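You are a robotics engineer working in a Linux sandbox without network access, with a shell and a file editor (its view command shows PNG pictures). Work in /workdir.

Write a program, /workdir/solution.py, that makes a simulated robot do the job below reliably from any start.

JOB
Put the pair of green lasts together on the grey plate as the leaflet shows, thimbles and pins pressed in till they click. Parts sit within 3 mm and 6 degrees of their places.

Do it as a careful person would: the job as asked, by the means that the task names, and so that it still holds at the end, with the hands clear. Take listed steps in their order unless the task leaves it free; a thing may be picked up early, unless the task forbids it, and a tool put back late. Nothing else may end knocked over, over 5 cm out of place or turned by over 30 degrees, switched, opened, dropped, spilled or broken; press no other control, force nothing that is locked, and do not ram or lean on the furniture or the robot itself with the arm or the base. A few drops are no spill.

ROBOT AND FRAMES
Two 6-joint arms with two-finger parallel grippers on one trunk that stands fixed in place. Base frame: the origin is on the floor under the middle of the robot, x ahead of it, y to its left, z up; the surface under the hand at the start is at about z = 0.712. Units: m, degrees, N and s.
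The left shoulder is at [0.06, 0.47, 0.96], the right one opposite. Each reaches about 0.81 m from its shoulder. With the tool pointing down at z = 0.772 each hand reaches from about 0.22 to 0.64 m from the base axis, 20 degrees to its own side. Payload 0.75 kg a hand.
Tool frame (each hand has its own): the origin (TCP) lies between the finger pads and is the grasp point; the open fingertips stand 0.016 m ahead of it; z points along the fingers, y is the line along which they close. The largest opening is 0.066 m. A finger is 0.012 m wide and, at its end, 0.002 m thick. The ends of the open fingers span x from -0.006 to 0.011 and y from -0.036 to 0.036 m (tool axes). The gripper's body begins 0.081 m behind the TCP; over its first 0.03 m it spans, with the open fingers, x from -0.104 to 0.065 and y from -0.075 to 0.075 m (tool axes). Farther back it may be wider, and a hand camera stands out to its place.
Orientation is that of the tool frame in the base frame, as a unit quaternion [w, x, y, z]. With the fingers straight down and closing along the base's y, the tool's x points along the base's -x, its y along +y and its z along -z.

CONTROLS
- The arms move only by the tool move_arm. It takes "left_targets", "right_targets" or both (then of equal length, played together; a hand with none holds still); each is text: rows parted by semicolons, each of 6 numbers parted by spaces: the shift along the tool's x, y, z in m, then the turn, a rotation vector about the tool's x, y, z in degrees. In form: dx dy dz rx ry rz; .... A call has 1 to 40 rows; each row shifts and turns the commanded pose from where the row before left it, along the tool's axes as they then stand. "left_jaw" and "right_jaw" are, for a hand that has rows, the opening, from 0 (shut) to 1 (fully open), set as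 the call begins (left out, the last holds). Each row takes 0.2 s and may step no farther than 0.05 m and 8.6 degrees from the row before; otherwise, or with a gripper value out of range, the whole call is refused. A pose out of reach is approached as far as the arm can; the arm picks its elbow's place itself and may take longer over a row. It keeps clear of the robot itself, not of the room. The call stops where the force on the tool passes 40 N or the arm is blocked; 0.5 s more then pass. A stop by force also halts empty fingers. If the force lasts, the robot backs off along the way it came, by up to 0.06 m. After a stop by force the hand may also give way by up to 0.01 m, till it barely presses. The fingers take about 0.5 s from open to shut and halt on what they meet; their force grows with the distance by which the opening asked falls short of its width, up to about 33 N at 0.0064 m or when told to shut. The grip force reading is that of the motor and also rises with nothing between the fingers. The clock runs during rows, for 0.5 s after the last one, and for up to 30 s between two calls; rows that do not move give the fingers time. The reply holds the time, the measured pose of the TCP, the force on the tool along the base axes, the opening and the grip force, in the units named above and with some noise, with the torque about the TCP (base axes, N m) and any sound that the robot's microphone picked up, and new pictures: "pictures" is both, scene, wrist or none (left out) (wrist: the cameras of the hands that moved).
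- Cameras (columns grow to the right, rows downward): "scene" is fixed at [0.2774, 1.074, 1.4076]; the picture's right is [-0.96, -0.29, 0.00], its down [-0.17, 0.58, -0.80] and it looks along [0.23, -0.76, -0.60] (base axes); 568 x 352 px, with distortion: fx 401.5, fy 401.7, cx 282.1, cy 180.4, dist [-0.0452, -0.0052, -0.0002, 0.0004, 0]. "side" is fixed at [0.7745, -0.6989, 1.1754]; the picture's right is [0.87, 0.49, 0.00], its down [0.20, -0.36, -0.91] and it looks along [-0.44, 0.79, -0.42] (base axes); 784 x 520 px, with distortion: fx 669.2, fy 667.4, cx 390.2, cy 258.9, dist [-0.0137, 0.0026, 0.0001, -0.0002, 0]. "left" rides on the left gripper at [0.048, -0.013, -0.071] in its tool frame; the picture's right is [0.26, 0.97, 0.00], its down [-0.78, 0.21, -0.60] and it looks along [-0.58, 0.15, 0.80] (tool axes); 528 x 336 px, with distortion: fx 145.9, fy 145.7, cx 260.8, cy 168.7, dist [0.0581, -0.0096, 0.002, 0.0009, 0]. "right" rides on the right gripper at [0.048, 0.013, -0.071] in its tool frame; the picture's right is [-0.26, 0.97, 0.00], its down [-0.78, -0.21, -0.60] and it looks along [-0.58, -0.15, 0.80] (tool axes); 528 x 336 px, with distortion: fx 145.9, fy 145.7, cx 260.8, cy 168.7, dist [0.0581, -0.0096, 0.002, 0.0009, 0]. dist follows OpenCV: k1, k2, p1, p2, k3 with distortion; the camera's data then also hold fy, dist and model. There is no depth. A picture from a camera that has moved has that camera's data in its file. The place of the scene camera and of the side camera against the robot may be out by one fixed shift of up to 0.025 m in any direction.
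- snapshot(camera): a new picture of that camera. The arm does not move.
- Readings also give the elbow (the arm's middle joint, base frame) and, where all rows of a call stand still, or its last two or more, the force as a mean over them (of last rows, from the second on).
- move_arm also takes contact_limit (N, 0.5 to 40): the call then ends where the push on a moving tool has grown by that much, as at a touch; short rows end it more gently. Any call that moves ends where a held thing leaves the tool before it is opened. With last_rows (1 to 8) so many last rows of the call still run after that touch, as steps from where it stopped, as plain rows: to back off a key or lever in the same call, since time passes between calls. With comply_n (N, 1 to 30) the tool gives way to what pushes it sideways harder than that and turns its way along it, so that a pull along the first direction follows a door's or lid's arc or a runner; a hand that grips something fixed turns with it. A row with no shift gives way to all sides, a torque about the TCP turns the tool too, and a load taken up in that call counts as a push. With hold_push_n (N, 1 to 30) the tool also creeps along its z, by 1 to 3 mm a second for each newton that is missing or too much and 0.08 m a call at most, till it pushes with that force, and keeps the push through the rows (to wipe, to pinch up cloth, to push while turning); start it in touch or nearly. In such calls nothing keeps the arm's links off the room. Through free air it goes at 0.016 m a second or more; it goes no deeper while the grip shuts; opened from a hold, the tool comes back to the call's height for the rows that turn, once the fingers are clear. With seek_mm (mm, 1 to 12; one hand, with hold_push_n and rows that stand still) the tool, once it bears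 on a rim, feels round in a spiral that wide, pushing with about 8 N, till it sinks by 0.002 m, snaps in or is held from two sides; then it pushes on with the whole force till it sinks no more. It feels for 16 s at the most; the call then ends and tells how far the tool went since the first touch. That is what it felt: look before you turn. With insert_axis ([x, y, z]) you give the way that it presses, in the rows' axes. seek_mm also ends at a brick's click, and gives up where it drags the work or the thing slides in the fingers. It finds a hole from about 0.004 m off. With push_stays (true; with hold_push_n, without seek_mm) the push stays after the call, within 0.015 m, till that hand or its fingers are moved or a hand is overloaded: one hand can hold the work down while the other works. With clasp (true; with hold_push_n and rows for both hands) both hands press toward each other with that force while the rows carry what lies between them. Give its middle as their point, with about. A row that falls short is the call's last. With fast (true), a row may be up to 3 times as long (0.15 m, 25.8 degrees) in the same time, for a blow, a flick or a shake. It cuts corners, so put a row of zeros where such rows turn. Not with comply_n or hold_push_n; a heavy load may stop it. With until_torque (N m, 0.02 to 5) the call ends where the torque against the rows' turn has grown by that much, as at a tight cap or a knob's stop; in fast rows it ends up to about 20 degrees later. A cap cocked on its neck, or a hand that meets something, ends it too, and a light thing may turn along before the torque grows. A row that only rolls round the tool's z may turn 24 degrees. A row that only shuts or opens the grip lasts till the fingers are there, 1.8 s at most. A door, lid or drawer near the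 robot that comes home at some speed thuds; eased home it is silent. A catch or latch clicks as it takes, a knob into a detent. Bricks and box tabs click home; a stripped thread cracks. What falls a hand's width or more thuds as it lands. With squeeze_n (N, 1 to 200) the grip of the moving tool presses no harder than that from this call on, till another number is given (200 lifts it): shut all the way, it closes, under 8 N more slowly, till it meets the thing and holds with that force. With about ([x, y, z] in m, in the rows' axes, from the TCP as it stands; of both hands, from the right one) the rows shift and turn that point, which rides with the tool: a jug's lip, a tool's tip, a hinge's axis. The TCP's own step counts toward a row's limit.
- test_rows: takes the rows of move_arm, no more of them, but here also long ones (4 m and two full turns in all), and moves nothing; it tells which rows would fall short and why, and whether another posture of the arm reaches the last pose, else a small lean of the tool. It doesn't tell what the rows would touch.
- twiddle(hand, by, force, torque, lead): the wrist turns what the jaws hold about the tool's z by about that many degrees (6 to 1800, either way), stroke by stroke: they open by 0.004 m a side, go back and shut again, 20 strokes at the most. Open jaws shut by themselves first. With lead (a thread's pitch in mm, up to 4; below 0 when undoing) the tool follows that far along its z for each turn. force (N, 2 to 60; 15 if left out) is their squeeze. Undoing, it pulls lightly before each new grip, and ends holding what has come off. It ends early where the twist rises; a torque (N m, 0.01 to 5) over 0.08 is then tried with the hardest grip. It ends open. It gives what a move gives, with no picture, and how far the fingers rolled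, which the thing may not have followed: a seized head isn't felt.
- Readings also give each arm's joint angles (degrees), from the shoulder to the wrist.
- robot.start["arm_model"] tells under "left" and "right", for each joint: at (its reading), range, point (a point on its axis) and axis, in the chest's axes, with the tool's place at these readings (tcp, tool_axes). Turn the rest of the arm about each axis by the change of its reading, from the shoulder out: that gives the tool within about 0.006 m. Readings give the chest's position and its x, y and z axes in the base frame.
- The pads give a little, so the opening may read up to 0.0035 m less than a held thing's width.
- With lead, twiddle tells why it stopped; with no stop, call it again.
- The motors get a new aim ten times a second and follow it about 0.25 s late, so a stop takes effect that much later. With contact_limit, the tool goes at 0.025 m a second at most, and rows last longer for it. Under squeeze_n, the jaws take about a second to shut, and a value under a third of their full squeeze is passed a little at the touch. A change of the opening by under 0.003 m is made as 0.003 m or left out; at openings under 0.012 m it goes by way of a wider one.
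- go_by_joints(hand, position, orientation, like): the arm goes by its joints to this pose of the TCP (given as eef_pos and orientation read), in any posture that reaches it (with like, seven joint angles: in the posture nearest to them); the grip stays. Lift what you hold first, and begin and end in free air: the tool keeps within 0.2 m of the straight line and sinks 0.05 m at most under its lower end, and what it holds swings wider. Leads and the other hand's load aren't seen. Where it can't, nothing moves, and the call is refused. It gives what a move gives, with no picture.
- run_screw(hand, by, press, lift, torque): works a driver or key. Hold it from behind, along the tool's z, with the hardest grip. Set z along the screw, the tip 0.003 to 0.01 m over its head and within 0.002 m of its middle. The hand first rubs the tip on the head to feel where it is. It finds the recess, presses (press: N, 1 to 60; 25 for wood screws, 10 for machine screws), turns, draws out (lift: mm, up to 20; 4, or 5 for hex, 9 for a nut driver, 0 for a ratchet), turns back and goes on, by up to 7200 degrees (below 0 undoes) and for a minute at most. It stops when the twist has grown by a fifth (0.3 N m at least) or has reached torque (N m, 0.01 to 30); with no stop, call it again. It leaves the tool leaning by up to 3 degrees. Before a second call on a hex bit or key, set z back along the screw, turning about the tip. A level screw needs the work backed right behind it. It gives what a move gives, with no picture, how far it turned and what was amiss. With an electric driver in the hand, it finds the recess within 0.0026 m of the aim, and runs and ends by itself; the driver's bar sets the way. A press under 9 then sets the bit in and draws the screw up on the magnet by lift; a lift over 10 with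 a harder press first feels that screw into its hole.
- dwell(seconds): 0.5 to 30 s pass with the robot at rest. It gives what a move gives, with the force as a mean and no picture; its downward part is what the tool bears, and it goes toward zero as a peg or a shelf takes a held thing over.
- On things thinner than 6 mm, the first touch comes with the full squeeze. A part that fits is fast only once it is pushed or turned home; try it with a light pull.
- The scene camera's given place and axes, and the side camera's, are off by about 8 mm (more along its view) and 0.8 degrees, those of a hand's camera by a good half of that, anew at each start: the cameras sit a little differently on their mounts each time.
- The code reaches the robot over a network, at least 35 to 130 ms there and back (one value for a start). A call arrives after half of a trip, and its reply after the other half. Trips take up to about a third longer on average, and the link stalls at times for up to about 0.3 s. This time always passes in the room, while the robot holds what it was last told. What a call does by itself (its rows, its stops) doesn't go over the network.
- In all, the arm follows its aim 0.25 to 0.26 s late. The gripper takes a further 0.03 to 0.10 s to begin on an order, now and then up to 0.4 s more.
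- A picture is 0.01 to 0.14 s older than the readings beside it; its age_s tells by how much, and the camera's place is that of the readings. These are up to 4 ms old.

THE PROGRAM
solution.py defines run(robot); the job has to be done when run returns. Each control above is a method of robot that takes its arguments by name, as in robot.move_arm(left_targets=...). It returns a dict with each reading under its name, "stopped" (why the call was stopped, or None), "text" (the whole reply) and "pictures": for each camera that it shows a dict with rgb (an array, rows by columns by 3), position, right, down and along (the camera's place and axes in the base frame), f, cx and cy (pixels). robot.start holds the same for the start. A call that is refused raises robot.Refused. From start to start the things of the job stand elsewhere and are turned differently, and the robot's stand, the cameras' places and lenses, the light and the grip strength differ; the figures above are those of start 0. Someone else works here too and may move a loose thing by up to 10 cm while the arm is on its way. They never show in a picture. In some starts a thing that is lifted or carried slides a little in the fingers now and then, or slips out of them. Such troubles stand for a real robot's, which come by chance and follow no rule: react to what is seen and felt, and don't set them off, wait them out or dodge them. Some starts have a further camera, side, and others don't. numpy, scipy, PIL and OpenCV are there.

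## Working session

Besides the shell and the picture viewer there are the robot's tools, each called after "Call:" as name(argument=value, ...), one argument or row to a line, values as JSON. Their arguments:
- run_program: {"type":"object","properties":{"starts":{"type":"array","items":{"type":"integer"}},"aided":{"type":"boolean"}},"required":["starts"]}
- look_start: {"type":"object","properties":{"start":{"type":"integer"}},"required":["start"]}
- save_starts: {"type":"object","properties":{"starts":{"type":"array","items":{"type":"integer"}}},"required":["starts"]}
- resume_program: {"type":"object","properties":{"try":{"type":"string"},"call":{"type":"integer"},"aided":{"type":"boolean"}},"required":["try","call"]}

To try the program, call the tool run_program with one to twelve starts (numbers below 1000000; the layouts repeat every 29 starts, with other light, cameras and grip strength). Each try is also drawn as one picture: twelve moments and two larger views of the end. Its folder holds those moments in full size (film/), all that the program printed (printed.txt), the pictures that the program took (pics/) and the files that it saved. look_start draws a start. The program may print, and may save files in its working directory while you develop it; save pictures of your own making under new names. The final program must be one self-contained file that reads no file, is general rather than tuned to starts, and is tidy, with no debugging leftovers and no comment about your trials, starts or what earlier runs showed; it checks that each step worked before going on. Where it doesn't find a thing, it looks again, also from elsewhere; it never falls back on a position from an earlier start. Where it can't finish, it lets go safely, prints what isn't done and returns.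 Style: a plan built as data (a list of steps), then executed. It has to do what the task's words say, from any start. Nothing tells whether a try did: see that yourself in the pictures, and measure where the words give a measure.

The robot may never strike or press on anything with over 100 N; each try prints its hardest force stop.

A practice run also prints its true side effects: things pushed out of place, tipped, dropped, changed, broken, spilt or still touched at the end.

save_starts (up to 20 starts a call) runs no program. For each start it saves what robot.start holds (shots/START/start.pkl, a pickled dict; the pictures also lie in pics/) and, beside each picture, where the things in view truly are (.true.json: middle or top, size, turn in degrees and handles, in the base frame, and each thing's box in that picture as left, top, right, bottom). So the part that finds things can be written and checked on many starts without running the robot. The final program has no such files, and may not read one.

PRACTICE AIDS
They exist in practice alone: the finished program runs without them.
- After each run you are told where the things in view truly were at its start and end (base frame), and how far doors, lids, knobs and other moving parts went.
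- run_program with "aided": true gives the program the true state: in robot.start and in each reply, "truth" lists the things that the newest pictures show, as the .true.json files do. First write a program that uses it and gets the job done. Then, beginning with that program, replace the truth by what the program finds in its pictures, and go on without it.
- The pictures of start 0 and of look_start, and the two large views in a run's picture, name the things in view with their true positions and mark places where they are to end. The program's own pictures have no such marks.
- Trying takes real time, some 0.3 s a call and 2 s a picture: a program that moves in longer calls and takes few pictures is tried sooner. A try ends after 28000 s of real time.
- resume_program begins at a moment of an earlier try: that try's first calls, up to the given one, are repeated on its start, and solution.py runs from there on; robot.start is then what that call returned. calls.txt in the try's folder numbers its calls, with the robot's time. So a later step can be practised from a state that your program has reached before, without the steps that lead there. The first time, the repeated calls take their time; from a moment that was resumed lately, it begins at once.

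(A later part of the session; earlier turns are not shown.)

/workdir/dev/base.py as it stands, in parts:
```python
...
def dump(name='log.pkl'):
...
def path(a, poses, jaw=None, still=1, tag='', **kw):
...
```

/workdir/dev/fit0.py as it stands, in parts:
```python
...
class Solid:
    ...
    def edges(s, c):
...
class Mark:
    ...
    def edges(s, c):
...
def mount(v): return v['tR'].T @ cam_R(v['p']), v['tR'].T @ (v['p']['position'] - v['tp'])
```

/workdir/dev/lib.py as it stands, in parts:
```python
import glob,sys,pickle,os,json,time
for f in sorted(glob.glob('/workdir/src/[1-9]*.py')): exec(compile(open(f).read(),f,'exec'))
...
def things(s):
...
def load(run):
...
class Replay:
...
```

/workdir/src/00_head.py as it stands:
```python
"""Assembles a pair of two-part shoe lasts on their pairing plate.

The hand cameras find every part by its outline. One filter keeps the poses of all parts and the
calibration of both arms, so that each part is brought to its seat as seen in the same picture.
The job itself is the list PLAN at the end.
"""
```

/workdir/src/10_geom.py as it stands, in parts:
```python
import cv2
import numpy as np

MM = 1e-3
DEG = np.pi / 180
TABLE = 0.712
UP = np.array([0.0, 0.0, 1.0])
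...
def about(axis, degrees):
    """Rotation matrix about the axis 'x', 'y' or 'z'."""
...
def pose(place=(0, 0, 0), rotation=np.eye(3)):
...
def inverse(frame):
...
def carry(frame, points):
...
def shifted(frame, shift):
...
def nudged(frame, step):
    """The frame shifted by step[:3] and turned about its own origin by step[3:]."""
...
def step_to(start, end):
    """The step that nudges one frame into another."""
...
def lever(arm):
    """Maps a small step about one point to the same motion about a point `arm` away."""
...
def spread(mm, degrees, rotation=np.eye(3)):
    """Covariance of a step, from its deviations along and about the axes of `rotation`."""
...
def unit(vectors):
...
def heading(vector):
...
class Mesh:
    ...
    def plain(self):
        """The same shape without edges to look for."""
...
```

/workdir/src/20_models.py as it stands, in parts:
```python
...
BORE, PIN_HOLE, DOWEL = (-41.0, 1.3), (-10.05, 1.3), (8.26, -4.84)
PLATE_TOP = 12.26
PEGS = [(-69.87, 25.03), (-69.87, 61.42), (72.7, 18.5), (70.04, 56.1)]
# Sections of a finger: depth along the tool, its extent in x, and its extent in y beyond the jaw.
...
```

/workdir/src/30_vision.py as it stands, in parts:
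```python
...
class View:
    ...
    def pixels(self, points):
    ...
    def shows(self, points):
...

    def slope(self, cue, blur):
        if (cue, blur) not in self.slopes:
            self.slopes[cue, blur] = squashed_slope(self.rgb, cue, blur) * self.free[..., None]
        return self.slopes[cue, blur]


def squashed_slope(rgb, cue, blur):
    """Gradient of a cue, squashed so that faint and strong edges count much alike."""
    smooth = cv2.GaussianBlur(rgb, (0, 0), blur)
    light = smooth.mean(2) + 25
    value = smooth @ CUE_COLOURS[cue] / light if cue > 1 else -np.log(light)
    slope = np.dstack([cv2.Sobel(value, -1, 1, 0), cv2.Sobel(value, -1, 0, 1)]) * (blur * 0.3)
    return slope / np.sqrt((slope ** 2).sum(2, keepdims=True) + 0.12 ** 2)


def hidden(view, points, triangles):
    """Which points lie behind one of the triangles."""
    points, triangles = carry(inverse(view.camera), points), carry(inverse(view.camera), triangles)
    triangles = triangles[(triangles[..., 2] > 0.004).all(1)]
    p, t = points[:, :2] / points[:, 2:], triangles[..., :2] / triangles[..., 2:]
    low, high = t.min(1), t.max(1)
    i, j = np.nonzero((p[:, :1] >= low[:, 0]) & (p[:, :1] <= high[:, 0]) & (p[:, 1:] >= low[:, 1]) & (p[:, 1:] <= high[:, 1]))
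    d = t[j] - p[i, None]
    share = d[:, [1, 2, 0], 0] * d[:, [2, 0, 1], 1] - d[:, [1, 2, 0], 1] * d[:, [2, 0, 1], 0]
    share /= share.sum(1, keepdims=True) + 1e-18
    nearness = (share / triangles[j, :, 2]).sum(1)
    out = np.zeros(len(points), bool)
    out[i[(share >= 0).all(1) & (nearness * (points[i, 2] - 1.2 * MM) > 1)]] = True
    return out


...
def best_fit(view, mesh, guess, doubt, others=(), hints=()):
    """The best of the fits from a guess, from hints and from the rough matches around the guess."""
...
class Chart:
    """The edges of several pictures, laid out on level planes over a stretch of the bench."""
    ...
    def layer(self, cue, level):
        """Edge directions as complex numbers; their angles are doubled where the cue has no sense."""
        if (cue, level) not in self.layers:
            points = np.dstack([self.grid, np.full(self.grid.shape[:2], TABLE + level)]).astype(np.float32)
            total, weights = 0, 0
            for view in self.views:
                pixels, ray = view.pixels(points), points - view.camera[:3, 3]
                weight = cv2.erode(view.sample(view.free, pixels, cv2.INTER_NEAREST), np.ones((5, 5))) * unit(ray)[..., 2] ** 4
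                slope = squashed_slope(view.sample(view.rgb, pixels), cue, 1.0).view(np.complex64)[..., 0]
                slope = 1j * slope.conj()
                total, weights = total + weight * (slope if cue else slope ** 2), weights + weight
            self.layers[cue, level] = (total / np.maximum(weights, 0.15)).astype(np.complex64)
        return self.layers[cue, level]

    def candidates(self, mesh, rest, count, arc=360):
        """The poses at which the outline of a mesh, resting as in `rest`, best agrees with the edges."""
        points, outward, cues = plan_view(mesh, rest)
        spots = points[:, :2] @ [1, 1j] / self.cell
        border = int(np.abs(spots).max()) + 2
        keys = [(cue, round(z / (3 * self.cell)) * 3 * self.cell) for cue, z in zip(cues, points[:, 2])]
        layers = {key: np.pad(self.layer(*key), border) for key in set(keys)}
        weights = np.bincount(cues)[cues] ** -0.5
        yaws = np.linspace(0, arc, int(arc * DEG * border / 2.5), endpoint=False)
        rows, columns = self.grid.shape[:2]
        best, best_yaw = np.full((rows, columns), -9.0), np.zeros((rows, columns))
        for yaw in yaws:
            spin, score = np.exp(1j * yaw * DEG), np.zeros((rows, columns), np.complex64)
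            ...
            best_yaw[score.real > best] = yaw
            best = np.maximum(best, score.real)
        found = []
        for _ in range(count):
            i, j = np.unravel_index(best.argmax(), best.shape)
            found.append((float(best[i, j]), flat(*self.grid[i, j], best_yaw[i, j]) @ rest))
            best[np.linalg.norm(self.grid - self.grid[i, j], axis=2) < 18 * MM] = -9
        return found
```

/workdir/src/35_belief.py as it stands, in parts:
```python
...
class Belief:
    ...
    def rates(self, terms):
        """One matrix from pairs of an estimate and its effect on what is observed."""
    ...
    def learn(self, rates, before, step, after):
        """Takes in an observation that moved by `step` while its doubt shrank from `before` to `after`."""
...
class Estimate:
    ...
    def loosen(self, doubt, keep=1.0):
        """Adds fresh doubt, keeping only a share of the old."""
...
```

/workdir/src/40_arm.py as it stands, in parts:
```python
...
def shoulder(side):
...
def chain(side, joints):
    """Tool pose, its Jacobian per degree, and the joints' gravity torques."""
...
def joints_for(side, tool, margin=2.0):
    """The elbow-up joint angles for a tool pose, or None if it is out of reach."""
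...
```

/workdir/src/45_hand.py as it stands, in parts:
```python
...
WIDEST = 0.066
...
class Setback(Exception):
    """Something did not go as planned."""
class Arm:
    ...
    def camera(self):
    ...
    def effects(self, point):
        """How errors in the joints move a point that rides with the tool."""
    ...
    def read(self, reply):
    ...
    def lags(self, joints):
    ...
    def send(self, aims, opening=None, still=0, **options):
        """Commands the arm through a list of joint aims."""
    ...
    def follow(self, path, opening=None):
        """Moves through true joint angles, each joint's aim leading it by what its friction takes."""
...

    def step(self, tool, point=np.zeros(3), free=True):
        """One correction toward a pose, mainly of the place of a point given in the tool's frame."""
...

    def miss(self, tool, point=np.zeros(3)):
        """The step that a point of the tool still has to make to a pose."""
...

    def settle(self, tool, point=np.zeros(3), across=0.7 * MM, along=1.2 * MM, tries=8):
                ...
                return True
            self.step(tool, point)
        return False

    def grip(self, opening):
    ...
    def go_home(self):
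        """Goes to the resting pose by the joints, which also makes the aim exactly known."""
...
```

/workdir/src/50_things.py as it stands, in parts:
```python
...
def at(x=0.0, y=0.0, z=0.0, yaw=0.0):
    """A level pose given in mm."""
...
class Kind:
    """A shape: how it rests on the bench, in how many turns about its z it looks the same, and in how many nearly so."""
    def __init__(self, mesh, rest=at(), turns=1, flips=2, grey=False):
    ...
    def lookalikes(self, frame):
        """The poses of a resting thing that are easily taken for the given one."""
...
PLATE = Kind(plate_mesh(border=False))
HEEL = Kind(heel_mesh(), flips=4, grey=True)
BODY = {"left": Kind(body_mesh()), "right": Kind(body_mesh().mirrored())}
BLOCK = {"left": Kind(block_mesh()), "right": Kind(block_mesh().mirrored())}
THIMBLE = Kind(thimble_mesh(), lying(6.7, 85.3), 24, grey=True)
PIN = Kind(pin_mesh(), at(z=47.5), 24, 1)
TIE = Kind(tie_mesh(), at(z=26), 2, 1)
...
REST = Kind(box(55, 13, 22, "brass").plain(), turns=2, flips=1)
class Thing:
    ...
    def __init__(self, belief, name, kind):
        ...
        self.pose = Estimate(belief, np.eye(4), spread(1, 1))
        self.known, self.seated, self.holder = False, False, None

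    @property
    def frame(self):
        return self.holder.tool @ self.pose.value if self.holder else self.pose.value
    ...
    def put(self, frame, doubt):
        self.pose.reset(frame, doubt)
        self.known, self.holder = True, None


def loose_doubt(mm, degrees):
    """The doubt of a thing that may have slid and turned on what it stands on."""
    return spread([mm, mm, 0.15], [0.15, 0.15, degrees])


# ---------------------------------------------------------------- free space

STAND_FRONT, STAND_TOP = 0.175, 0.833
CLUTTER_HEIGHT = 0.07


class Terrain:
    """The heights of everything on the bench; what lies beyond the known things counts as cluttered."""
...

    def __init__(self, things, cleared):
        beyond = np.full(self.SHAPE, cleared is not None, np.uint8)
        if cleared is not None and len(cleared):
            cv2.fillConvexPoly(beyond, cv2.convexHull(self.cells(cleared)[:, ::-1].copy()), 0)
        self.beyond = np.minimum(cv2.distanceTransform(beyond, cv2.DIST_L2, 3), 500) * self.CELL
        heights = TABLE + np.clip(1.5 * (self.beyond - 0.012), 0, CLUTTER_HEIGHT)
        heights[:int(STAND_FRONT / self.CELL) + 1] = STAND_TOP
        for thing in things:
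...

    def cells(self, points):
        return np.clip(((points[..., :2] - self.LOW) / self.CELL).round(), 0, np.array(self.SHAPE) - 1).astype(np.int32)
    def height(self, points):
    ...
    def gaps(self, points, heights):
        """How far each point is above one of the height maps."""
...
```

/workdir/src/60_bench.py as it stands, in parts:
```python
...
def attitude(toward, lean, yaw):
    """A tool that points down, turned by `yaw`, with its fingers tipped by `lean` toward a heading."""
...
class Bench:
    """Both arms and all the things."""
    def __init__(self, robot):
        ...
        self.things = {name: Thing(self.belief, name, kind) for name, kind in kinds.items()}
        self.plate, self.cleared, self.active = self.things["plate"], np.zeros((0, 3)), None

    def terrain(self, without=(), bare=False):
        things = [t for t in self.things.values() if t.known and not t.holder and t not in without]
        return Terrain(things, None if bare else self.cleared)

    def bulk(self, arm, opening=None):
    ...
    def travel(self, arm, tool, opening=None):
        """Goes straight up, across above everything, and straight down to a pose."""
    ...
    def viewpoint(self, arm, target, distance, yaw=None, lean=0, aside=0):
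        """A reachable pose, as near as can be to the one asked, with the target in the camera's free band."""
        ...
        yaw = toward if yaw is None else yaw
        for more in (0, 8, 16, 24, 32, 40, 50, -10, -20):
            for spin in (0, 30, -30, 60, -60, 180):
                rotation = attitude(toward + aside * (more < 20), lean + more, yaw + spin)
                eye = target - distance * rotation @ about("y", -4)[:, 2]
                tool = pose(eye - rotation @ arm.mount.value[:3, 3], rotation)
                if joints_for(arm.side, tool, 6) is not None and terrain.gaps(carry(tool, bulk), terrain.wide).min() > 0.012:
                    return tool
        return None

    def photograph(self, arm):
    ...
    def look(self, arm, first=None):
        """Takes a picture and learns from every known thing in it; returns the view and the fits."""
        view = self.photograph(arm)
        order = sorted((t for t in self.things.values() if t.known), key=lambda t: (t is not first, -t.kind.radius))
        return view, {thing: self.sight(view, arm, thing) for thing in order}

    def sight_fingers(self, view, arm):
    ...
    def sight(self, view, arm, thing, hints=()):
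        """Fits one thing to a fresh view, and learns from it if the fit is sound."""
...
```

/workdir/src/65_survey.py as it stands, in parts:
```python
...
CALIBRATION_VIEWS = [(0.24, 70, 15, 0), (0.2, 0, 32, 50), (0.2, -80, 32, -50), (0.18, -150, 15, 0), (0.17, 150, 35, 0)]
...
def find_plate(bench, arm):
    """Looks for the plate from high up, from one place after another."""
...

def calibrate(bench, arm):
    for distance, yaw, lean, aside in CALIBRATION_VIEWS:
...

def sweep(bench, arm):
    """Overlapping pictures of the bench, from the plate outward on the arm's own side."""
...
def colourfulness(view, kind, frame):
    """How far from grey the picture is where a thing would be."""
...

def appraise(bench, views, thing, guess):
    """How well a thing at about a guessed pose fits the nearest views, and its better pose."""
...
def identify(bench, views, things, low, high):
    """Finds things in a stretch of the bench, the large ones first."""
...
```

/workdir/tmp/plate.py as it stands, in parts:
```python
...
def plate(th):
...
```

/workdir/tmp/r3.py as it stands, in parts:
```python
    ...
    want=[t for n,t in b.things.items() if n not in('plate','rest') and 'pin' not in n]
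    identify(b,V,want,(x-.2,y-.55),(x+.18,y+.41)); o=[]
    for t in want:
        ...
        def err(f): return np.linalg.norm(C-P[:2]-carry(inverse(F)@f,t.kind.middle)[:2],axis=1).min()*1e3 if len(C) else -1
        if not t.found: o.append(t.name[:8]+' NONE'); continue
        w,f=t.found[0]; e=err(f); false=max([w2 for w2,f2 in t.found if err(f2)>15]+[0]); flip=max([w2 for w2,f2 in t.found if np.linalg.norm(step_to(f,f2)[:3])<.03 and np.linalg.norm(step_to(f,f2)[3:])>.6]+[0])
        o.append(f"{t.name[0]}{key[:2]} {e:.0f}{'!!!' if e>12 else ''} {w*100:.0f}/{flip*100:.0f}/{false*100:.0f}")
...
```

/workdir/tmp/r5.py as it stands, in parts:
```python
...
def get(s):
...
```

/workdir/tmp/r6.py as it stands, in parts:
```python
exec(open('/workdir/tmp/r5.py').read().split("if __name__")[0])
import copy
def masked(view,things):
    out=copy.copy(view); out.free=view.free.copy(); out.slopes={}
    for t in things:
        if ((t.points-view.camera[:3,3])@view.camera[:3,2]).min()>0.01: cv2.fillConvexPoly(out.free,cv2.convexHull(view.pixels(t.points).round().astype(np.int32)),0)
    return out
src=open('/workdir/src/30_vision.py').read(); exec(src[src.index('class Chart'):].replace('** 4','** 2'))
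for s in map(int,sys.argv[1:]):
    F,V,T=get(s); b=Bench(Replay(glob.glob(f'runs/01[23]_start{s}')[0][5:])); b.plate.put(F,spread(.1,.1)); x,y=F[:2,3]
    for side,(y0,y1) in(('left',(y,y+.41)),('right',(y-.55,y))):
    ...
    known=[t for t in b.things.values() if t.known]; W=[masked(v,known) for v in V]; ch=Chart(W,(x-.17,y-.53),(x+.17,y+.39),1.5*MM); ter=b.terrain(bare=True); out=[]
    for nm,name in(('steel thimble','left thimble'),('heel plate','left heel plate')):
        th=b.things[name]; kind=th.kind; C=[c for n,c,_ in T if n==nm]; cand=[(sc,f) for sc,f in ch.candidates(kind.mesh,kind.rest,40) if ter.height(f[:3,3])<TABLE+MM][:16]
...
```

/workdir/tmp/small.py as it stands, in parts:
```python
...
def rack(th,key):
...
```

View /workdir/tmp/a.png

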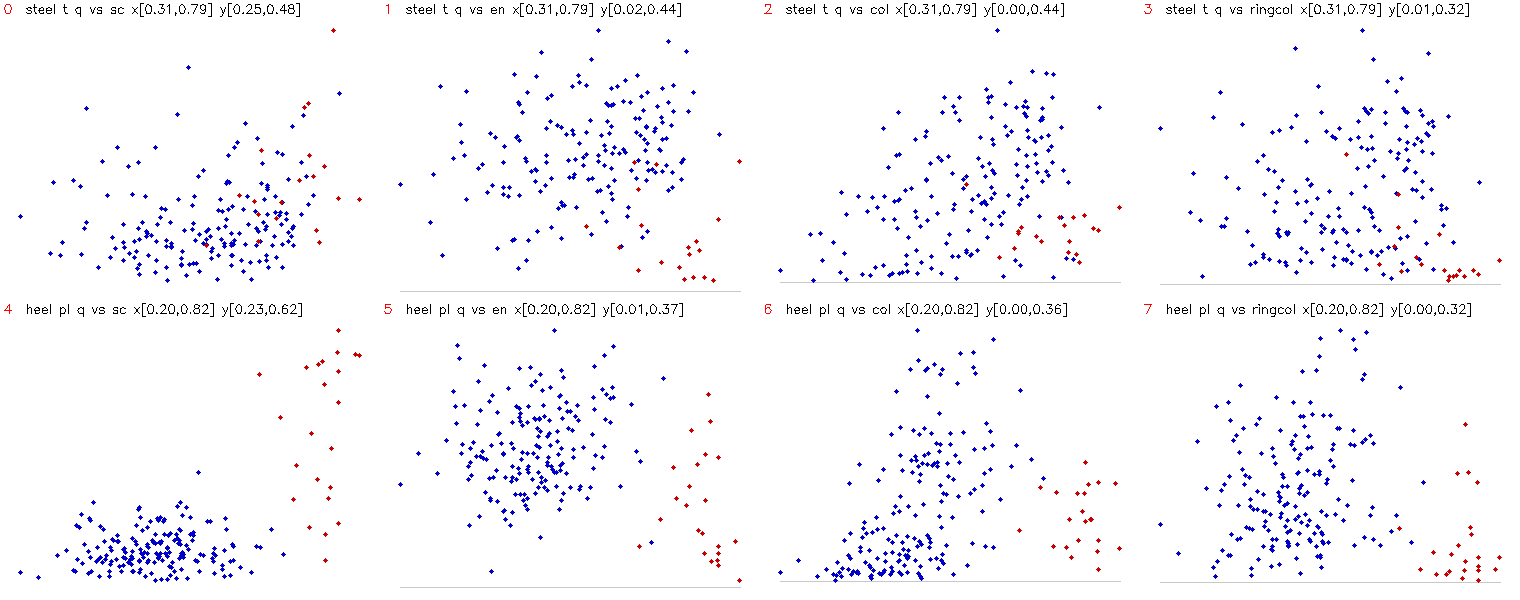

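```bash
cd /workdir; cat > tmp/r8.py <<'E'
exec(open('/workdir/tmp/r6.py').read().split("src=open")[0])
src=open('/workdir/src/30_vision.py').read(); base=src[src.index('class Chart'):]
base=base.replace("        found = []\n","        self.best=best.copy(); return\n        found = []\n")
for s in map(int,sys.argv[1:]):
    F,V,T=get(s); b=Bench(Replay(glob.glob(f'runs/01[23]_start{s}')[0][5:])); b.plate.put(F,spread(.1,.1)); x,y=F[:2,3]
    if not os.path.exists(f'tmp/kn_{s}.pkl'):
      for side,(y0,y1) in(('left',(y,y+.41)),('right',(y-.55,y))):
        identify(b,V,[b.things[n] for n in (side+' body',side+' block','tie' if side=='left' else 'rack')],(x-.2,y0),(x+.18,y1))
      pickle.dump({n:t.frame for n,t in b.things.items() if t.known},open(f'tmp/kn_{s}.pkl','wb'))
    for n,f in pickle.load(open(f'tmp/kn_{s}.pkl','rb')).items(): b.things[n].put(f,spread(1,1))
    known=[t for t in b.things.values() if t.known]; W=[masked(v,known) for v in V]; ter=b.terrain(bare=True); out={}
    for tag,pw,floor,blur in(('p4',4,.12,1.0),('p2',2,.12,1.0),('p4f',4,.05,1.0),('p2f',2,.05,1.0),('p8',8,.08,1.0),('p4b',4,.08,1.5)):
        g={**globals()}; exec(src[src.index('def squashed_slope'):src.index('def hidden')].replace('0.12',str(floor))+base.replace('** 4',f'** {pw}').replace('cue, 1.0)',f'cue, {blur})'),g)
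        ch=g['Chart'](W,(x-.17,y-.53),(x+.17,y+.39),1.5*MM); pts=np.dstack([ch.grid,0*ch.grid[...,0]])
        for nm,kind in(('steel thimble',THIMBLE),('heel plate',HEEL)):
            ch.candidates(kind.mesh,kind.rest,1); out[tag,nm]=(ch.best.astype(np.float32),np.abs(ch.layer(0,0.0)))
    pickle.dump((out,ch.grid,ter.near[tuple(np.moveaxis(ter.cells(pts),-1,0))]>TABLE+MM,T),open(f'tmp/c_{s}.pkl','wb'))
E
export OMP_NUM_THREADS=1 OPENBLAS_NUM_THREADS=1; time (echo 19 29 31 32 34 36 42 44 47 51 54 55 57 | xargs -P2 -n7 python3 tmp/r8.py)
cat > tmp/r9.py <<'E'
exec(open('/workdir/dev/lib.py').read())
A=[pickle.load(open(f,'rb')) for f in sorted(glob.glob('tmp/c_*.pkl'))]
for key in A[0][0]:
  for lam in(0,.5,1):
    ranks=[]; r0=(22 if key[1][0]=='s' else 29)/1.5; d=np.hypot(*np.mgrid[-30:31,-30:31]); K=((d>r0)&(d<r0+8)).astype(np.float32); K/=K.sum()
    for out,grid,occ,T in A:
        best,en=out[key]; sc=best-lam*cv2.filter2D(en,-1,K); sc[occ]=-9; P=[]
        for _ in range(40):
            i,j=np.unravel_index(sc.argmax(),sc.shape); P.append(grid[i,j]); sc[max(i-14,0):i+15,max(j-14,0):j+15]=-9
        for n,c,_ in T:
            if n==key[1]: d=np.linalg.norm(np.array(P)-c[:2],axis=1); ranks.append(int(np.argmax(d<.014)) if d.min()<.014 else 99)
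    print(key,lam,sorted(ranks)[-9:])
E
python3 tmp/r9.py
```

```text
('p4', 'steel thimble') 0 [7, 12, 13, 14, 27, 29, 37, 99, 99]
('p4', 'steel thimble') 0.5 [4, 5, 5, 6, 6, 7, 17, 25, 99]
('p4', 'steel thimble') 1 [4, 4, 5, 8, 11, 16, 22, 31, 32]
('p4', 'heel plate') 0 [1, 1, 2, 2, 4, 14, 99, 99, 99]
('p4', 'heel plate') 0.5 [1, 1, 1, 2, 6, 7, 20, 28, 99]
('p4', 'heel plate') 1 [1, 1, 2, 6, 7, 7, 10, 20, 23]
('p2', 'steel thimble') 0 [13, 15, 15, 17, 19, 32, 99, 99, 99]
('p2', 'steel thimble') 0.5 [6, 6, 6, 6, 7, 10, 14, 26, 99]
('p2', 'steel thimble') 1 [5, 11, 11, 13, 13, 14, 19, 25, 99]
('p2', 'heel plate') 0 [1, 2, 2, 3, 4, 8, 23, 99, 99]
('p2', 'heel plate') 0.5 [1, 2, 2, 2, 4, 5, 13, 19, 99]
('p2', 'heel plate') 1 [2, 3, 4, 4, 7, 8, 8, 13, 36]
('p4f', 'steel thimble') 0 [5, 6, 7, 8, 9, 18, 22, 23, 99]
('p4f', 'steel thimble') 0.5 [3, 3, 3, 3, 4, 4, 6, 9, 10]
('p4f', 'steel thimble') 1 [3, 4, 4, 4, 9, 27, 32, 99, 99]
('p4f', 'heel plate') 0 [1, 1, 1, 1, 2, 4, 5, 21, 22]
('p4f', 'heel plate') 0.5 [1, 1, 1, 1, 1, 3, 3, 3, 7]
('p4f', 'heel plate') 1 [1, 1, 1, 1, 2, 3, 4, 10, 24]
('p2f', 'steel thimble') 0 [6, 7, 8, 9, 9, 14, 15, 26, 99]
('p2f', 'steel thimble') 0.5 [2, 2, 3, 4, 6, 8, 8, 9, 19]
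('p2f', 'steel thimble') 1 [4, 5, 8, 14, 27, 31, 99, 99, 99]
('p2f', 'heel plate') 0 [1, 1, 1, 1, 2, 3, 6, 8, 13]
('p2f', 'heel plate') 0.5 [1, 1, 1, 1, 1, 1, 1, 2, 6]
('p2f', 'heel plate') 1 [1, 1, 1, 2, 2, 3, 7, 12, 26]
('p8', 'steel thimble') 0 [3, 3, 4, 6, 13, 14, 26, 99, 99]
('p8', 'steel thimble') 0.5 [1, 2, 3, 6, 7, 8, 12, 12, 22]
('p8', 'steel thimble') 1 [2, 2, 3, 10, 22, 28, 30, 99, 99]
('p8', 'heel plate') 0 [1, 1, 1, 1, 2, 8, 99, 99, 99]
('p8', 'heel plate') 0.5 [1, 1, 1, 1, 4, 4, 11, 20, 99]
('p8', 'heel plate') 1 [1, 1, 1, 3, 4, 5, 10, 10, 14]
('p4b', 'steel thimble') 0 [7, 7, 8, 12, 18, 19, 24, 37, 99]
('p4b', 'steel thimble') 0.5 [3, 3, 4, 5, 6, 9, 12, 15, 99]
('p4b', 'steel thimble') 1 [5, 8, 8, 8, 11, 35, 99, 99, 99]
('p4b', 'heel plate') 0 [1, 1, 1, 2, 6, 7, 38, 99, 99]
('p4b', 'heel plate') 0.5 [1, 1, 1, 2, 3, 7, 7, 9, 10]
('p4b', 'heel plate') 1 [2, 2, 4, 6, 8, 9, 16, 16, 99]
real	3m1.269s
user	5m28.028s
sys	0m9.863s
```

```bash
cd /workdir; python3 - <<'E'
p='src/00_head.py'; s=open(p).read()
s=s.replace("import cv2\n","import copy\n\nimport cv2\n"); open(p,'w').write(s)
p='dev/lib.py'; s=open(p).read()
s=s.replace("import glob,sys,pickle,os,json,time","import glob,sys,pickle,os,json,time,copy"); open(p,'w').write(s)
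p='src/30_vision.py'; s=open(p).read()
s=s.replace('''def squashed_slope(rgb, cue, blur):
    """Gradient of a cue, squashed so that faint and strong edges count much alike."""''','''def squashed_slope(rgb, cue, blur, faint):
    """Gradient of a cue, squashed so that all edges beyond a faint one count much alike."""''')
s=s.replace("keepdims=True) + 0.12 ** 2)","keepdims=True) + faint ** 2)").replace("squashed_slope(self.rgb, cue, blur)","squashed_slope(self.rgb, cue, blur, 0.12)")
s=s.replace('''    def slope(self, cue, blur):''','''    def without(self, shapes):
        """A copy in which the given sets of points are masked out."""
        view = copy.copy(self)
        view.free, view.slopes = self.free.copy(), {}
        for points in shapes:
            if carry(inverse(self.camera), points)[:, 2].min() > 0.01:
                cv2.fillConvexPoly(view.free, cv2.convexHull(self.pixels(points).round().astype(np.int32)), 0)
        return view

    def slope(self, cue, blur):''')
s=s.replace("* unit(ray)[..., 2] ** 4","* -unit(ray)[..., 2] ** 3").replace("pixels), cue, 1.0)","pixels), cue, 1.0, 0.04)")
s=s.replace('''    def candidates(self, mesh, rest, count, arc=360):
        """The poses at which the outline of a mesh, resting as in `rest`, best agrees with the edges."""''','''    def candidates(self, mesh, rest, count):
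        """The poses at which the outline of a resting mesh best agrees with the edges, with few edges around it."""''')
s=s.replace("np.linspace(0, arc, int(arc * DEG * border / 2.5), endpoint=False)","np.linspace(0, 360, int(2.5 * border), endpoint=False)")
s=s.replace('''        found = []
        for _ in range(count):
            i, j = np.unravel''','''        ring = np.abs(np.hypot(*np.mgrid[-border - 10:border + 11, -border - 10:border + 11]) - border - 5) < 4
        best -= 0.5 * cv2.filter2D(np.abs(self.layer(0, 0.0)), -1, ring / ring.sum())
        found = []
        for _ in range(count):
            i, j = np.unravel''').replace("axis=2) < 18 * MM] = -9","axis=2) < 22 * MM] = -9")
open(p,'w').write(s)
p='src/65_survey.py'; s=open(p).read()
s=s[:s.index('def appraise')]+'''def appraise(views, kind, guess):
    """How well a thing at about a guessed pose fits the nearest views, and its better pose."""
    middle, marks, doubt, jitter = carry(guess, kind.middle), [], loose_doubt(3, 10), spread(0.8, 0.3)
    views = [view for view in views if view.shows(carry(guess, kind.mesh.points)).mean() > 0.7]
    for view in sorted(views, key=lambda view: np.linalg.norm(view.camera[:3, 3] - middle))[:5 if kind.grey else 3]:
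        fit = best_fit(view, kind.mesh, guess, doubt + jitter)
        if fit.count:
            tinge = kind.grey * max(colourfulness(view, kind, fit.frame) - 0.13, 0)
            marks.append(fit.quality - 0.003 * fit.surprise - tinge)
        if fit.sound:
            guess = nudged(guess, doubt @ np.linalg.solve(doubt + jitter, step_to(guess, fit.frame)))
            doubt = loose_doubt(1.5, 4)
    return (sum(marks) + 0.12) / (len(marks) + 0.3), guess


def identify(bench, views, thing, low, high):
    """Puts a thing where it most likely is within a stretch of the bench, or leaves it unknown."""
    kind, thing.known, thing.checked = thing.kind, False, False
    views = [view.without([other.points for other in bench.standing()]) for view in views]
    terrain, found = bench.terrain(bare=True), [(0.55, None)]
    chart = Chart(views, low, high, 1.5 * MM if kind.grey else 3 * MM)
    guesses = [(score, guess) for score, guess in chart.candidates(kind.mesh, kind.rest, 30)
               if terrain.height(carry(guess, kind.middle)) < TABLE + MM
               and all(np.linalg.norm(guess[:2, 3] - dud) > 0.015 for dud in bench.duds)]
    for score, guess in guesses[:14 if kind.grey else 3]:
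        found += [(mark + 0.7 * score, frame) for mark, frame in (appraise(views, kind, g) for g in kind.lookalikes(guess))]
    thing.found = sorted(found[1:], key=lambda pair: -pair[0])
    frame = max(found, key=lambda pair: pair[0])[1]
    if frame is not None:
        thing.put(frame, loose_doubt(2, 4))
'''
open(p,'w').write(s)
p='src/60_bench.py'; s=open(p).read()
s=s.replace('''    def terrain(self, without=(), bare=False):
        things = [t for t in self.things.values() if t.known and not t.holder and t not in without]
        return Terrain(things, None if bare else self.cleared)
''','''    def standing(self):
        return [thing for thing in self.things.values() if thing.known and not thing.holder]

    def terrain(self, without=None, bare=False):
        return Terrain([thing for thing in self.standing() if thing is not without], None if bare else self.cleared)
''').replace('''self.plate, self.cleared, self.active = self.things["plate"], np.zeros((0, 3)), None''','''self.plate, self.cleared, self.duds, self.active = self.things["plate"], np.zeros((0, 3)), [], None''')
open(p,'w').write(s)
p='tmp/r3.py'; s=open(p).read()
s=s.replace("identify(b,V,want,(x-.2,y-.55),(x+.18,y+.41)); o=[]","""o=[]
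    want.sort(key=lambda t:-t.kind.radius)
    for t in want:
        y0,y1=(y-.53,y+.39)
        if t.name in('left body','left block'): y0=y
        if t.name in('right body','right block'): y1=y
        identify(b,V,t,(x-.17,y0),(x+.17,y1))""").replace("err(f2)>15","err(f2)>25")
open(p,'w').write(s)
E
export OMP_NUM_THREADS=1 OPENBLAS_NUM_THREADS=1; time (ls runs | grep -E '^01[23]' | xargs -P2 -n7 python3 tmp/r3.py)
```

```text
19 30s rra 1 115/0/59 | lbo 2 105/74/49 | rbo 0 127/86/51 | tti 2 118/0/75 | lbl 3 126/86/0 | rbl 4 116/75/52 | lhe 1 123/100/69 | rhe 1 100/94/69 | lth 1 98/95/81 | rth 4 96/93/81
44 33s rra -1 122/0/0 | lbo 2 123/84/57 | rbo 1 115/79/46 | tti 1 121/0/71 | lbl 3 126/88/0 | rbl 2 124/85/0 | lhe 1 131/100/68 | rhe 2 102/91/68 | lth 2 97/87/74 | rth 6 89/83/74
29 31s rra 2 116/0/59 | lbo 4 119/83/46 | rbo 1 119/77/42 | tti 2 122/0/76 | lbl 3 133/91/0 | rbl 1 135/92/0 | lhe 3 118/95/65 | rhe 2 94/85/65 | lth 1 97/93/70 | rth 2 78/75/70
47 33s rra 1 128/0/66 | lbo 1 120/78/52 | rbo 1 125/86/60 | tti 1 120/0/82 | lbl 2 129/88/39 | rbl 1 128/91/0 | lhe 1 125/98/63 | rhe 2 118/93/63 | lth 4 78/68/73 | rth 9 74/71/73
31 30s rra 1 118/0/62 | lbo 7 117/83/58 | rbo 1 118/82/0 | tti 6 123/86/84 | lbl 6 127/84/0 | rbl 2 121/82/53 | lhe 1 84/72/67 | rhe 8 82/59/67 | lth 1 96/90/71 | rth 3 73/73/71
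51 31s rra 1 120/0/58 | lbo 3 120/86/49 | rbo 1 124/81/58 | tti 4 117/0/78 | lbl 3 118/78/50 | rbl 1 130/90/55 | lhe 3 94/77/73 | rhe 2 92/74/73 | lth 4 109/101/67 | rth 5 100/88/67
32 29s rra -1 118/0/0 | lbo 6 102/79/54 | rbo 1 116/81/50 | tti 3 124/0/69 | lbl 5 119/86/30 | rbl 3 119/76/0 | lhe 1 119/89/59 | rhe 9 109/94/59 | lth 4 93/90/75 | rth 1 77/72/75
54 32s rra 0 111/0/69 | lbo 1 126/80/52 | rbo 1 125/84/51 | tti 3 120/0/77 | lbl 4 119/74/0 | rbl 1 123/72/50 | lhe 2 115/95/75 | rhe 1 101/80/75 | lth 1 93/82/72 | rth 1 79/76/72
34 30s rra 2 118/0/68 | lbo 2 120/79/32 | rbo 1 123/78/44 | tti 2 115/0/70 | lbl 4 125/76/14 | rbl 4 118/72/0 | lhe 1 123/98/68 | rhe 2 96/82/68 | lth 4 99/93/70 | rth 1 89/77/70
55 30s rra 1 118/0/71 | lbo 3 116/80/43 | rbo 1 124/78/49 | tti 9 124/0/87 | lbl 10 136/100/35 | rbl 2 109/82/43 | lhe 2 103/89/68 | rhe 8 88/73/68 | lth 0 98/86/78 | rth 0 81/77/78
36 30s rra -1 114/0/0 | lbo 5 115/83/52 | rbo 3 120/78/49 | tti 3 114/0/81 | lbl 4 124/79/0 | rbl 1 122/86/29 | lhe 1 117/93/70 | rhe 2 112/95/70 | lth 2 102/95/74 | rth 8 93/89/74
57 32s rra 5 115/0/71 | lbo 6 123/79/46 | rbo 1 128/89/50 | tti 7 134/0/76 | lbl 8 113/66/0 | rbl 1 118/73/0 | lhe 6 123/100/78 | rhe 2 101/89/78 | lth 5 105/103/87 | rth 1 100/86/87
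42 31s rra 2 127/0/75 | lbo 3 121/79/54 | rbo 1 129/92/51 | tti 3 124/0/89 | lbl 4 132/85/42 | rbl 1 139/95/59 | lhe 2 92/82/77 | rhe 2 82/65/77 | lth 3 101/77/69 | rth 2 91/79/69
real	3m32.613s
user	6m34.828s
sys	0m6.353s
```

```bash
cd /workdir; python3 - <<'E'
p='src/35_belief.py'; s=open(p).read()
s=s.replace('''    @property
    def doubt(self):''','''    def observe(self, frame, noise):
        """Takes in that the pose is about the given one."""
        after = self.doubt - self.doubt @ np.linalg.solve(self.doubt + noise, self.doubt)
        step = self.doubt @ np.linalg.solve(self.doubt + noise, step_to(self.value, frame))
        self.belief.learn(self.belief.rates([(self, np.eye(6))]), self.doubt + noise,
                          step_to(self.value, frame), np.zeros((6, 6)))

    def recast(self, value, terms):
        """Takes a new value whose error is a sum of effects of the present estimates."""
        change = np.eye(len(self.belief.doubt))
        change[self.slot] = self.belief.rates(terms)
        self.belief.doubt, self.value = change @ self.belief.doubt @ change.T, value

    @property
    def doubt(self):''')
s=s.replace('''        after = self.doubt - self.doubt @ np.linalg.solve(self.doubt + noise, self.doubt)
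        step = self.doubt @ np.linalg.solve(self.doubt + noise, step_to(self.value, frame))
        self.belief.learn(self.belief.rates([(self, np.eye(6))]), self.doubt + noise,
                          step_to(self.value, frame), np.zeros((6, 6)))
''','''        rates = self.belief.rates([(self, np.eye(6))])
        self.belief.learn(rates, self.doubt + noise, step_to(self.value, frame), np.zeros((6, 6)))
''')
open(p,'w').write(s)

p='src/45_hand.py'; s=open(p).read()
a=s.index('    def step(self'); b=s.index('    def miss(self')
s=s[:a]+'''    def resolve(self, miss, point):
        """The change of the joints that makes up a miss, mainly that of the place of a point in the tool's frame."""
        tool, jacobian, _ = chain(self.side, self.angles)
        weights = np.r_[1, 1, 0.6, [0.03] * 3]
        effect = lever(tool[:3, :3] @ point) @ jacobian * weights[:, None]
        return np.linalg.solve(effect.T @ effect + (0.15 * MM) ** 2 * np.eye(6), effect.T @ (miss * weights))

    def step(self, miss, point, free=True):
        start = self.joints
        way = self.follow([self.angles + self.resolve(miss, point)])
        if free:
            surplus = self.aim - self.joints - self.lags(self.joints)
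            self.extra_lag += 0.15 * np.clip(surplus, -0.6, 0.6) * [way > 0, way < 0] * (np.abs(self.joints - start) > 0.03)

'''+s[b:]
s=s.replace('''            self.step(tool, point)
        return False
''','''            self.step(miss, point)
        return False

    def glide(self, tool, point, guided=0.0, stride=2.2 * MM):
        """Goes up or down to a pose in short steps, yielding sideways over the last `guided` of the way.

        Returns how far from the pose it was held up.
        """
        stalls, way = 0, np.sign(self.miss(tool, point)[2])
        while True:
            miss = self.miss(tool, point)
            left = miss[2] * way
            if left < 0.6 * MM or stalls == 2:
                return max(left, 0)
            step = miss * (0.3 if left < guided else 1.0)
            step[2] = way * np.clip(left, 1.2 * MM, stride)
            self.step(step, point, free=False)
            stalls = stalls + 1 if left - self.miss(tool, point)[2] * way < 0.3 * abs(step[2]) else 0

    def bear_down(self, tool, point):
        """Pushes a little harder straight down, keeping over the place of a pose."""
        miss = self.miss(tool, point) * [0.6, 0.6, 0, 0, 0, 0]
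        self.send([self.aim + self.resolve(miss - np.r_[1.3 * MM * UP, 0, 0, 0], point)])

    def shift(self, offset):
        """Moves straight through free air by an offset."""
        path = [joints_for(self.side, shifted(self.tool, offset * share), 0)
                for share in np.linspace(0, 1, int(np.linalg.norm(offset) / 0.008) + 2)[1:]]
        self.follow([angles for angles in path if angles is not None])
''')
open(p,'w').write(s)

p='src/50_things.py'; s=open(p).read()
s=s.replace("self.known, self.seated, self.holder = False, False, None","self.known, self.checked, self.seated, self.holder = False, False, False, None")
s=s.replace('''        self.known, self.holder = True, None

''','''        self.known, self.holder = True, None

    def attach(self, arm):
        back = np.kron(np.eye(2), arm.tool[:3, :3].T)
        terms = [(self.pose, back)] + [(estimate, -back @ effect) for estimate, effect in arm.effects(self.frame[:3, 3])]
        self.pose.recast(inverse(arm.tool) @ self.frame, terms)
        self.holder, arm.held, self.seated = arm, self, False

    def detach(self):
        arm = self.holder
        self.pose.recast(self.frame, [(self.pose, np.kron(np.eye(2), arm.tool[:3, :3]))] + arm.effects(self.frame[:3, 3]))
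        self.holder = arm.held = None

''')
s=s.replace('''    return spread([mm, mm, 0.15], [0.15, 0.15, degrees])
''','''    return spread([mm, mm, 0.1], [0.1, 0.1, degrees])
''')
a=s.index('    def __init__(self, things, cleared):'); b=s.index('        heights[:int(STAND')
s=s[:a]+'''    def __init__(self, things, cleared):
        heights = np.full(self.SHAPE, TABLE, np.float32)
        if cleared is not None:
            free = np.r_[cleared, cleared * [0, 1, 1]]
            heights += np.clip(1.5 * (self.outside(free) - 0.015), 0, CLUTTER_HEIGHT)
'''+s[b:]
s=s.replace('''    def cells(self, points):''','''    def outside(self, points):
        """How far each cell lies outside the hull of some points."""
        cells = np.ones(self.SHAPE, np.uint8)
        if len(points):
            cv2.fillConvexPoly(cells, cv2.convexHull(self.cells(points)[:, ::-1].copy()), 0)
        return np.minimum(cv2.distanceTransform(cells, cv2.DIST_L2, 3), 500) * self.CELL

    def cells(self, points):''')
open(p,'w').write(s)

p='src/60_bench.py'; s=open(p).read()
s=s.replace('''        order = sorted((t for t in self.things.values() if t.known), key=lambda t: (t is not first, -t.kind.radius))
        return view, {thing: self.sight(view, arm, thing) for thing in order}
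''','''        things = [thing for thing in self.things.values() if thing.known and len(thing.kind.mesh.edges)]
        for thing in things:
            if thing is not self.plate and not thing.holder:
                thing.pose.loosen(loose_doubt(0.25, 0.25 * MM / thing.kind.radius / DEG))
        order = sorted(things, key=lambda thing: (thing is not first, -thing.kind.radius))
        return view, {thing: self.sight(view, arm, thing) for thing in order}
''')
s=s.replace('''    def terrain(self''','''    def nearest(self, point):
        return self.arms["left" if point[1] > 0 else "right"]

    def clear(self, thing):
        """Notes that the bench is free of clutter as far as a thing that was surely seen."""
        self.cleared, thing.checked = np.r_[self.cleared, thing.points[::5]], True

    def terrain(self''')
s=s.replace('''        for more in (0, 8, 16, 24, 32, 40, 50, -10, -20):
            for spin in (0, 30, -30, 60, -60, 180):
                rotation = attitude(toward + aside * (more < 20), lean + more, yaw + spin)
                eye = target - distance * rotation @ about("y", -4)[:, 2]
                tool = pose(eye - rotation @ arm.mount.value[:3, 3], rotation)
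                if joints_for(arm.side, tool, 6) is not None and terrain.gaps(carry(tool, bulk), terrain.wide).min() > 0.012:
                    return tool
        return None
''','''        for further, more, spin in itertools.product((0, 0.025, 0.05, 0.08), (0, 8, 16, 24, 32, 40, 50, -10, -20),
                                                     (0, 30, -30, 60, -60, 180)):
            rotation = attitude(toward + aside * (more < 20), lean + more, yaw + spin)
            eye = target - (distance + further) * rotation @ about("y", -4)[:, 2]
            tool = pose(eye - rotation @ arm.mount.value[:3, 3], rotation)
            if joints_for(arm.side, tool, 6) is not None and terrain.gaps(carry(tool, bulk), terrain.wide).min() > 0.015:
                return tool
        return None

    def look_at(self, arm, target, distance, yaw=0, lean=0, aside=0):
        """Looks at a point; the turn of the tool counts from the arm's own direction. Returns a list of views."""
        tool = self.viewpoint(arm, target, distance, heading(target - shoulder(arm.side)) + yaw, lean, aside)
        if tool is None:
            return []
        self.travel(arm, tool, None if arm.held else WIDEST)
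        return [self.look(arm)[0]]
''')
open(p,'w').write(s)
p='src/00_head.py'; s=open(p).read()
s=s.replace("import copy\n","import copy\nimport itertools\n"); open(p,'w').write(s)
p='dev/lib.py'; s=open(p).read()
s=s.replace("time,copy","time,copy,itertools"); open(p,'w').write(s)

p='src/65_survey.py'; s=open(p).read()
a=s.index('def calibrate'); b=s.index('def sweep')
s=s[:a]+s[b:]
s+='''

def find_pin(bench, views, pin):
    """Puts a pin in whichever hole of the rack shows one that is not spoken for."""
    rack, pin.known = bench.things["rack"], False
    holes = [rack.frame @ at(x) @ PIN.rest for x in RACK_HOLES] * rack.known
    others = [thing.frame[:3, 3] for thing in bench.standing() if thing.kind is PIN]
    found = [appraise(views, PIN, hole) for hole in holes if all(np.linalg.norm(hole[:3, 3] - o) > 0.015 for o in others)]
    mark, frame = max(found + [(0.5, None)], key=lambda pair: pair[0])
    if frame is not None:
        pin.put(frame, spread([1.5, 1.5, 0.3], 1.5))


def seek(bench, views, thing, low, high):
    """Searches a stretch of the bench for a thing, and for what it stands on."""
    if thing.kind is PIN:
        return find_pin(bench, views, thing)
    if thing.kind is TIE:
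        bench.things["rest"].known = False
    identify(bench, views, thing, low, high)
    if thing.known and thing.kind is TIE:
        bench.things["rest"].put(thing.frame @ inverse(TIE.rest), loose_doubt(1, 1))


def stretch(bench, side=None):
    """The corners of the part of the bench where the parts lie, or of one side of it."""
    x, y = bench.plate.frame[:2, 3]
    return (x - 0.17, y - 0.53 * (side != "left")), (x + 0.17, y + 0.39 * (side != "right"))


def survey(bench):
    """Calibrates both arms on the plate and finds all parts."""
    views = []
    for arm in bench.arms.values():
        arm.go_home()
    for arm in bench.arms.values():
        find_plate(bench, arm)
        for view in CALIBRATION_VIEWS:
            bench.look_at(arm, bench.plate.middle, *view)
        views += sweep(bench, arm)
    bench.plate.pose.observe(bench.plate.frame, spread(0.02, 0.01))
    bench.clear(bench.plate)
    for thing in sorted(bench.things.values(), key=lambda thing: (thing.kind.grey, -thing.kind.radius)):
        if thing.kind not in (PLATE, REST):
            handed = thing.kind in (*BODY.values(), *BLOCK.values())
            seek(bench, views, thing, *stretch(bench, thing.name.split()[0] if handed else None))
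            if thing.known and not thing.kind.grey:
                bench.clear(thing)
    for kind in (HEEL, THIMBLE, PIN):
        left, right = (thing for thing in bench.things.values() if thing.kind is kind)
        if left.known and right.known and left.middle[1] < right.middle[1]:
            left.pose, right.pose = right.pose, left.pose


def inspect(bench, thing):
    """Looks at a resting thing closely from two sides, and tells whether it is there."""
    arm, kind, guess = bench.nearest(thing.middle), thing.kind, thing.frame
    middle, thing.known = thing.middle, False
    stand_in = bench.things["stand-in"]
    stand_in.kind = Kind(kind.mesh.plain())
    stand_in.put(guess, loose_doubt(1, 1))
    views = [view for way in ((50, 25, 50), (-20, 5, 0)) for view in bench.look_at(arm, middle, 0.11 + kind.radius, *way)]
    stand_in.known = False
    views = [view.without([other.points for other in bench.standing() if other.kind.radius > 0.03 and kind.grey]) for view in views]
    thing.found = [appraise(views, kind, frame) for frame in kind.lookalikes(guess)]
    mark, frame = max(thing.found, key=lambda pair: pair[0])
    if mark > 0.55:
        thing.put(frame, loose_doubt(2, 3))
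        bench.clear(thing)
    return thing.known


def locate(bench, thing):
    """Makes sure where a loose thing is; if it is not where it was, searches around there and then everywhere."""
    was = thing.middle if thing.known else None
    if thing.known and inspect(bench, thing):
        return
    bench.duds = []
    for nearby in (True, False)[was is None:]:
        if nearby:
            arm, spot = bench.nearest(was), np.r_[was[:2], TABLE]
            views = [view for dy in (-0.07, 0, 0.07) for view in bench.look_at(arm, spot + [0, dy, 0], 0.2, 90 * np.sign(dy))]
            corners = was[:2] - 0.14, was[:2] + 0.14
        else:
            views, corners = [view for arm in bench.arms.values() for view in sweep(bench, arm)], stretch(bench)
        if thing.kind is PIN:
            seek(bench, views, bench.things["rack"], *corners)
        for _ in range(2 if nearby else 5):
            seek(bench, views, thing, *corners)
            if not thing.known:
                break
            bench.duds.append(thing.frame[:2, 3])
            if inspect(bench, thing):
                return
    raise Setback(f"the {thing.name} is not in sight")
'''
open(p,'w').write(s)
p='src/20_models.py'; s=open(p).read()
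s=s.replace("PLATE_TOP = 12.26\n","PLATE_TOP, RACK_HOLES = 12.26, (-66.6, -22.2, 22.2, 66.6)\n"); open(p,'w').write(s)
E
cat src/65_survey.py | sed -n 1,40p
```

```text
# ---------------------------------------------------------------- surveying the bench

OVERVIEWS = [(0.40, 0.02), (0.33, 0.05), (0.48, 0.05), (0.40, 0.2), (0.36, -0.12)]
# Views of the plate for calibration: distance, turn of the tool, lean, and the lean's direction.
CALIBRATION_VIEWS = [(0.24, 70, 15, 0), (0.2, 0, 32, 50), (0.2, -80, 32, -50), (0.18, -150, 15, 0), (0.17, 150, 35, 0)]
SWEEPS = {"left": (0.04, 0.115, 0.19, 0.265, 0.33), "right": (0.04, 0.115, 0.19, 0.265, 0.34, 0.41, 0.47)}


def find_plate(bench, arm):
    """Looks for the plate from high up, from one place after another."""
    plate, bordered = bench.plate, plate_mesh(border=True)
    for x, y in [plate.frame[:2, 3]] * plate.known + [(x, y * SIGN[arm.side]) for x, y in OVERVIEWS]:
        bench.travel(arm, bench.viewpoint(arm, np.array([x, y, TABLE]), 0.33, yaw=0), WIDEST)
        view = bench.photograph(arm)
        guesses = Chart([view], (0.2, -0.35), (0.7, 0.35), 4 * MM).candidates(bordered, PLATE.rest, 3)
        fit = max((best_fit(view, bordered, guess @ at(yaw=yaw), spread([5, 5, 10], 3))
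                   for _, guess in guesses for yaw in (0, 90, 180, 270)), key=lambda fit: fit.worth)
        if fit.weakest > 0.5 and fit.worth > 0.6:
            if not plate.known:
                plate.put(flat(*fit.frame[:2, 3], heading(fit.frame[:, 0])), loose_doubt(30, 8))
            if bench.sight(view, arm, plate, [fit.frame]).sound:
                return
    raise Setback("the plate is not in sight")


def sweep(bench, arm):
    """Overlapping pictures of the bench, from the plate outward on the arm's own side."""
    views, sign = [], SIGN[arm.side]
    for offset in SWEEPS[arm.side]:
        tool = bench.viewpoint(arm, bench.plate.frame[:3, 3] + [0, sign * offset, 0], 0.22, -90 * sign)
        if tool is not None:
            bench.travel(arm, tool)
            views.append(bench.look(arm)[0])
    return views


def colourfulness(view, kind, frame):
    """How far from grey the picture is where a thing would be."""
```

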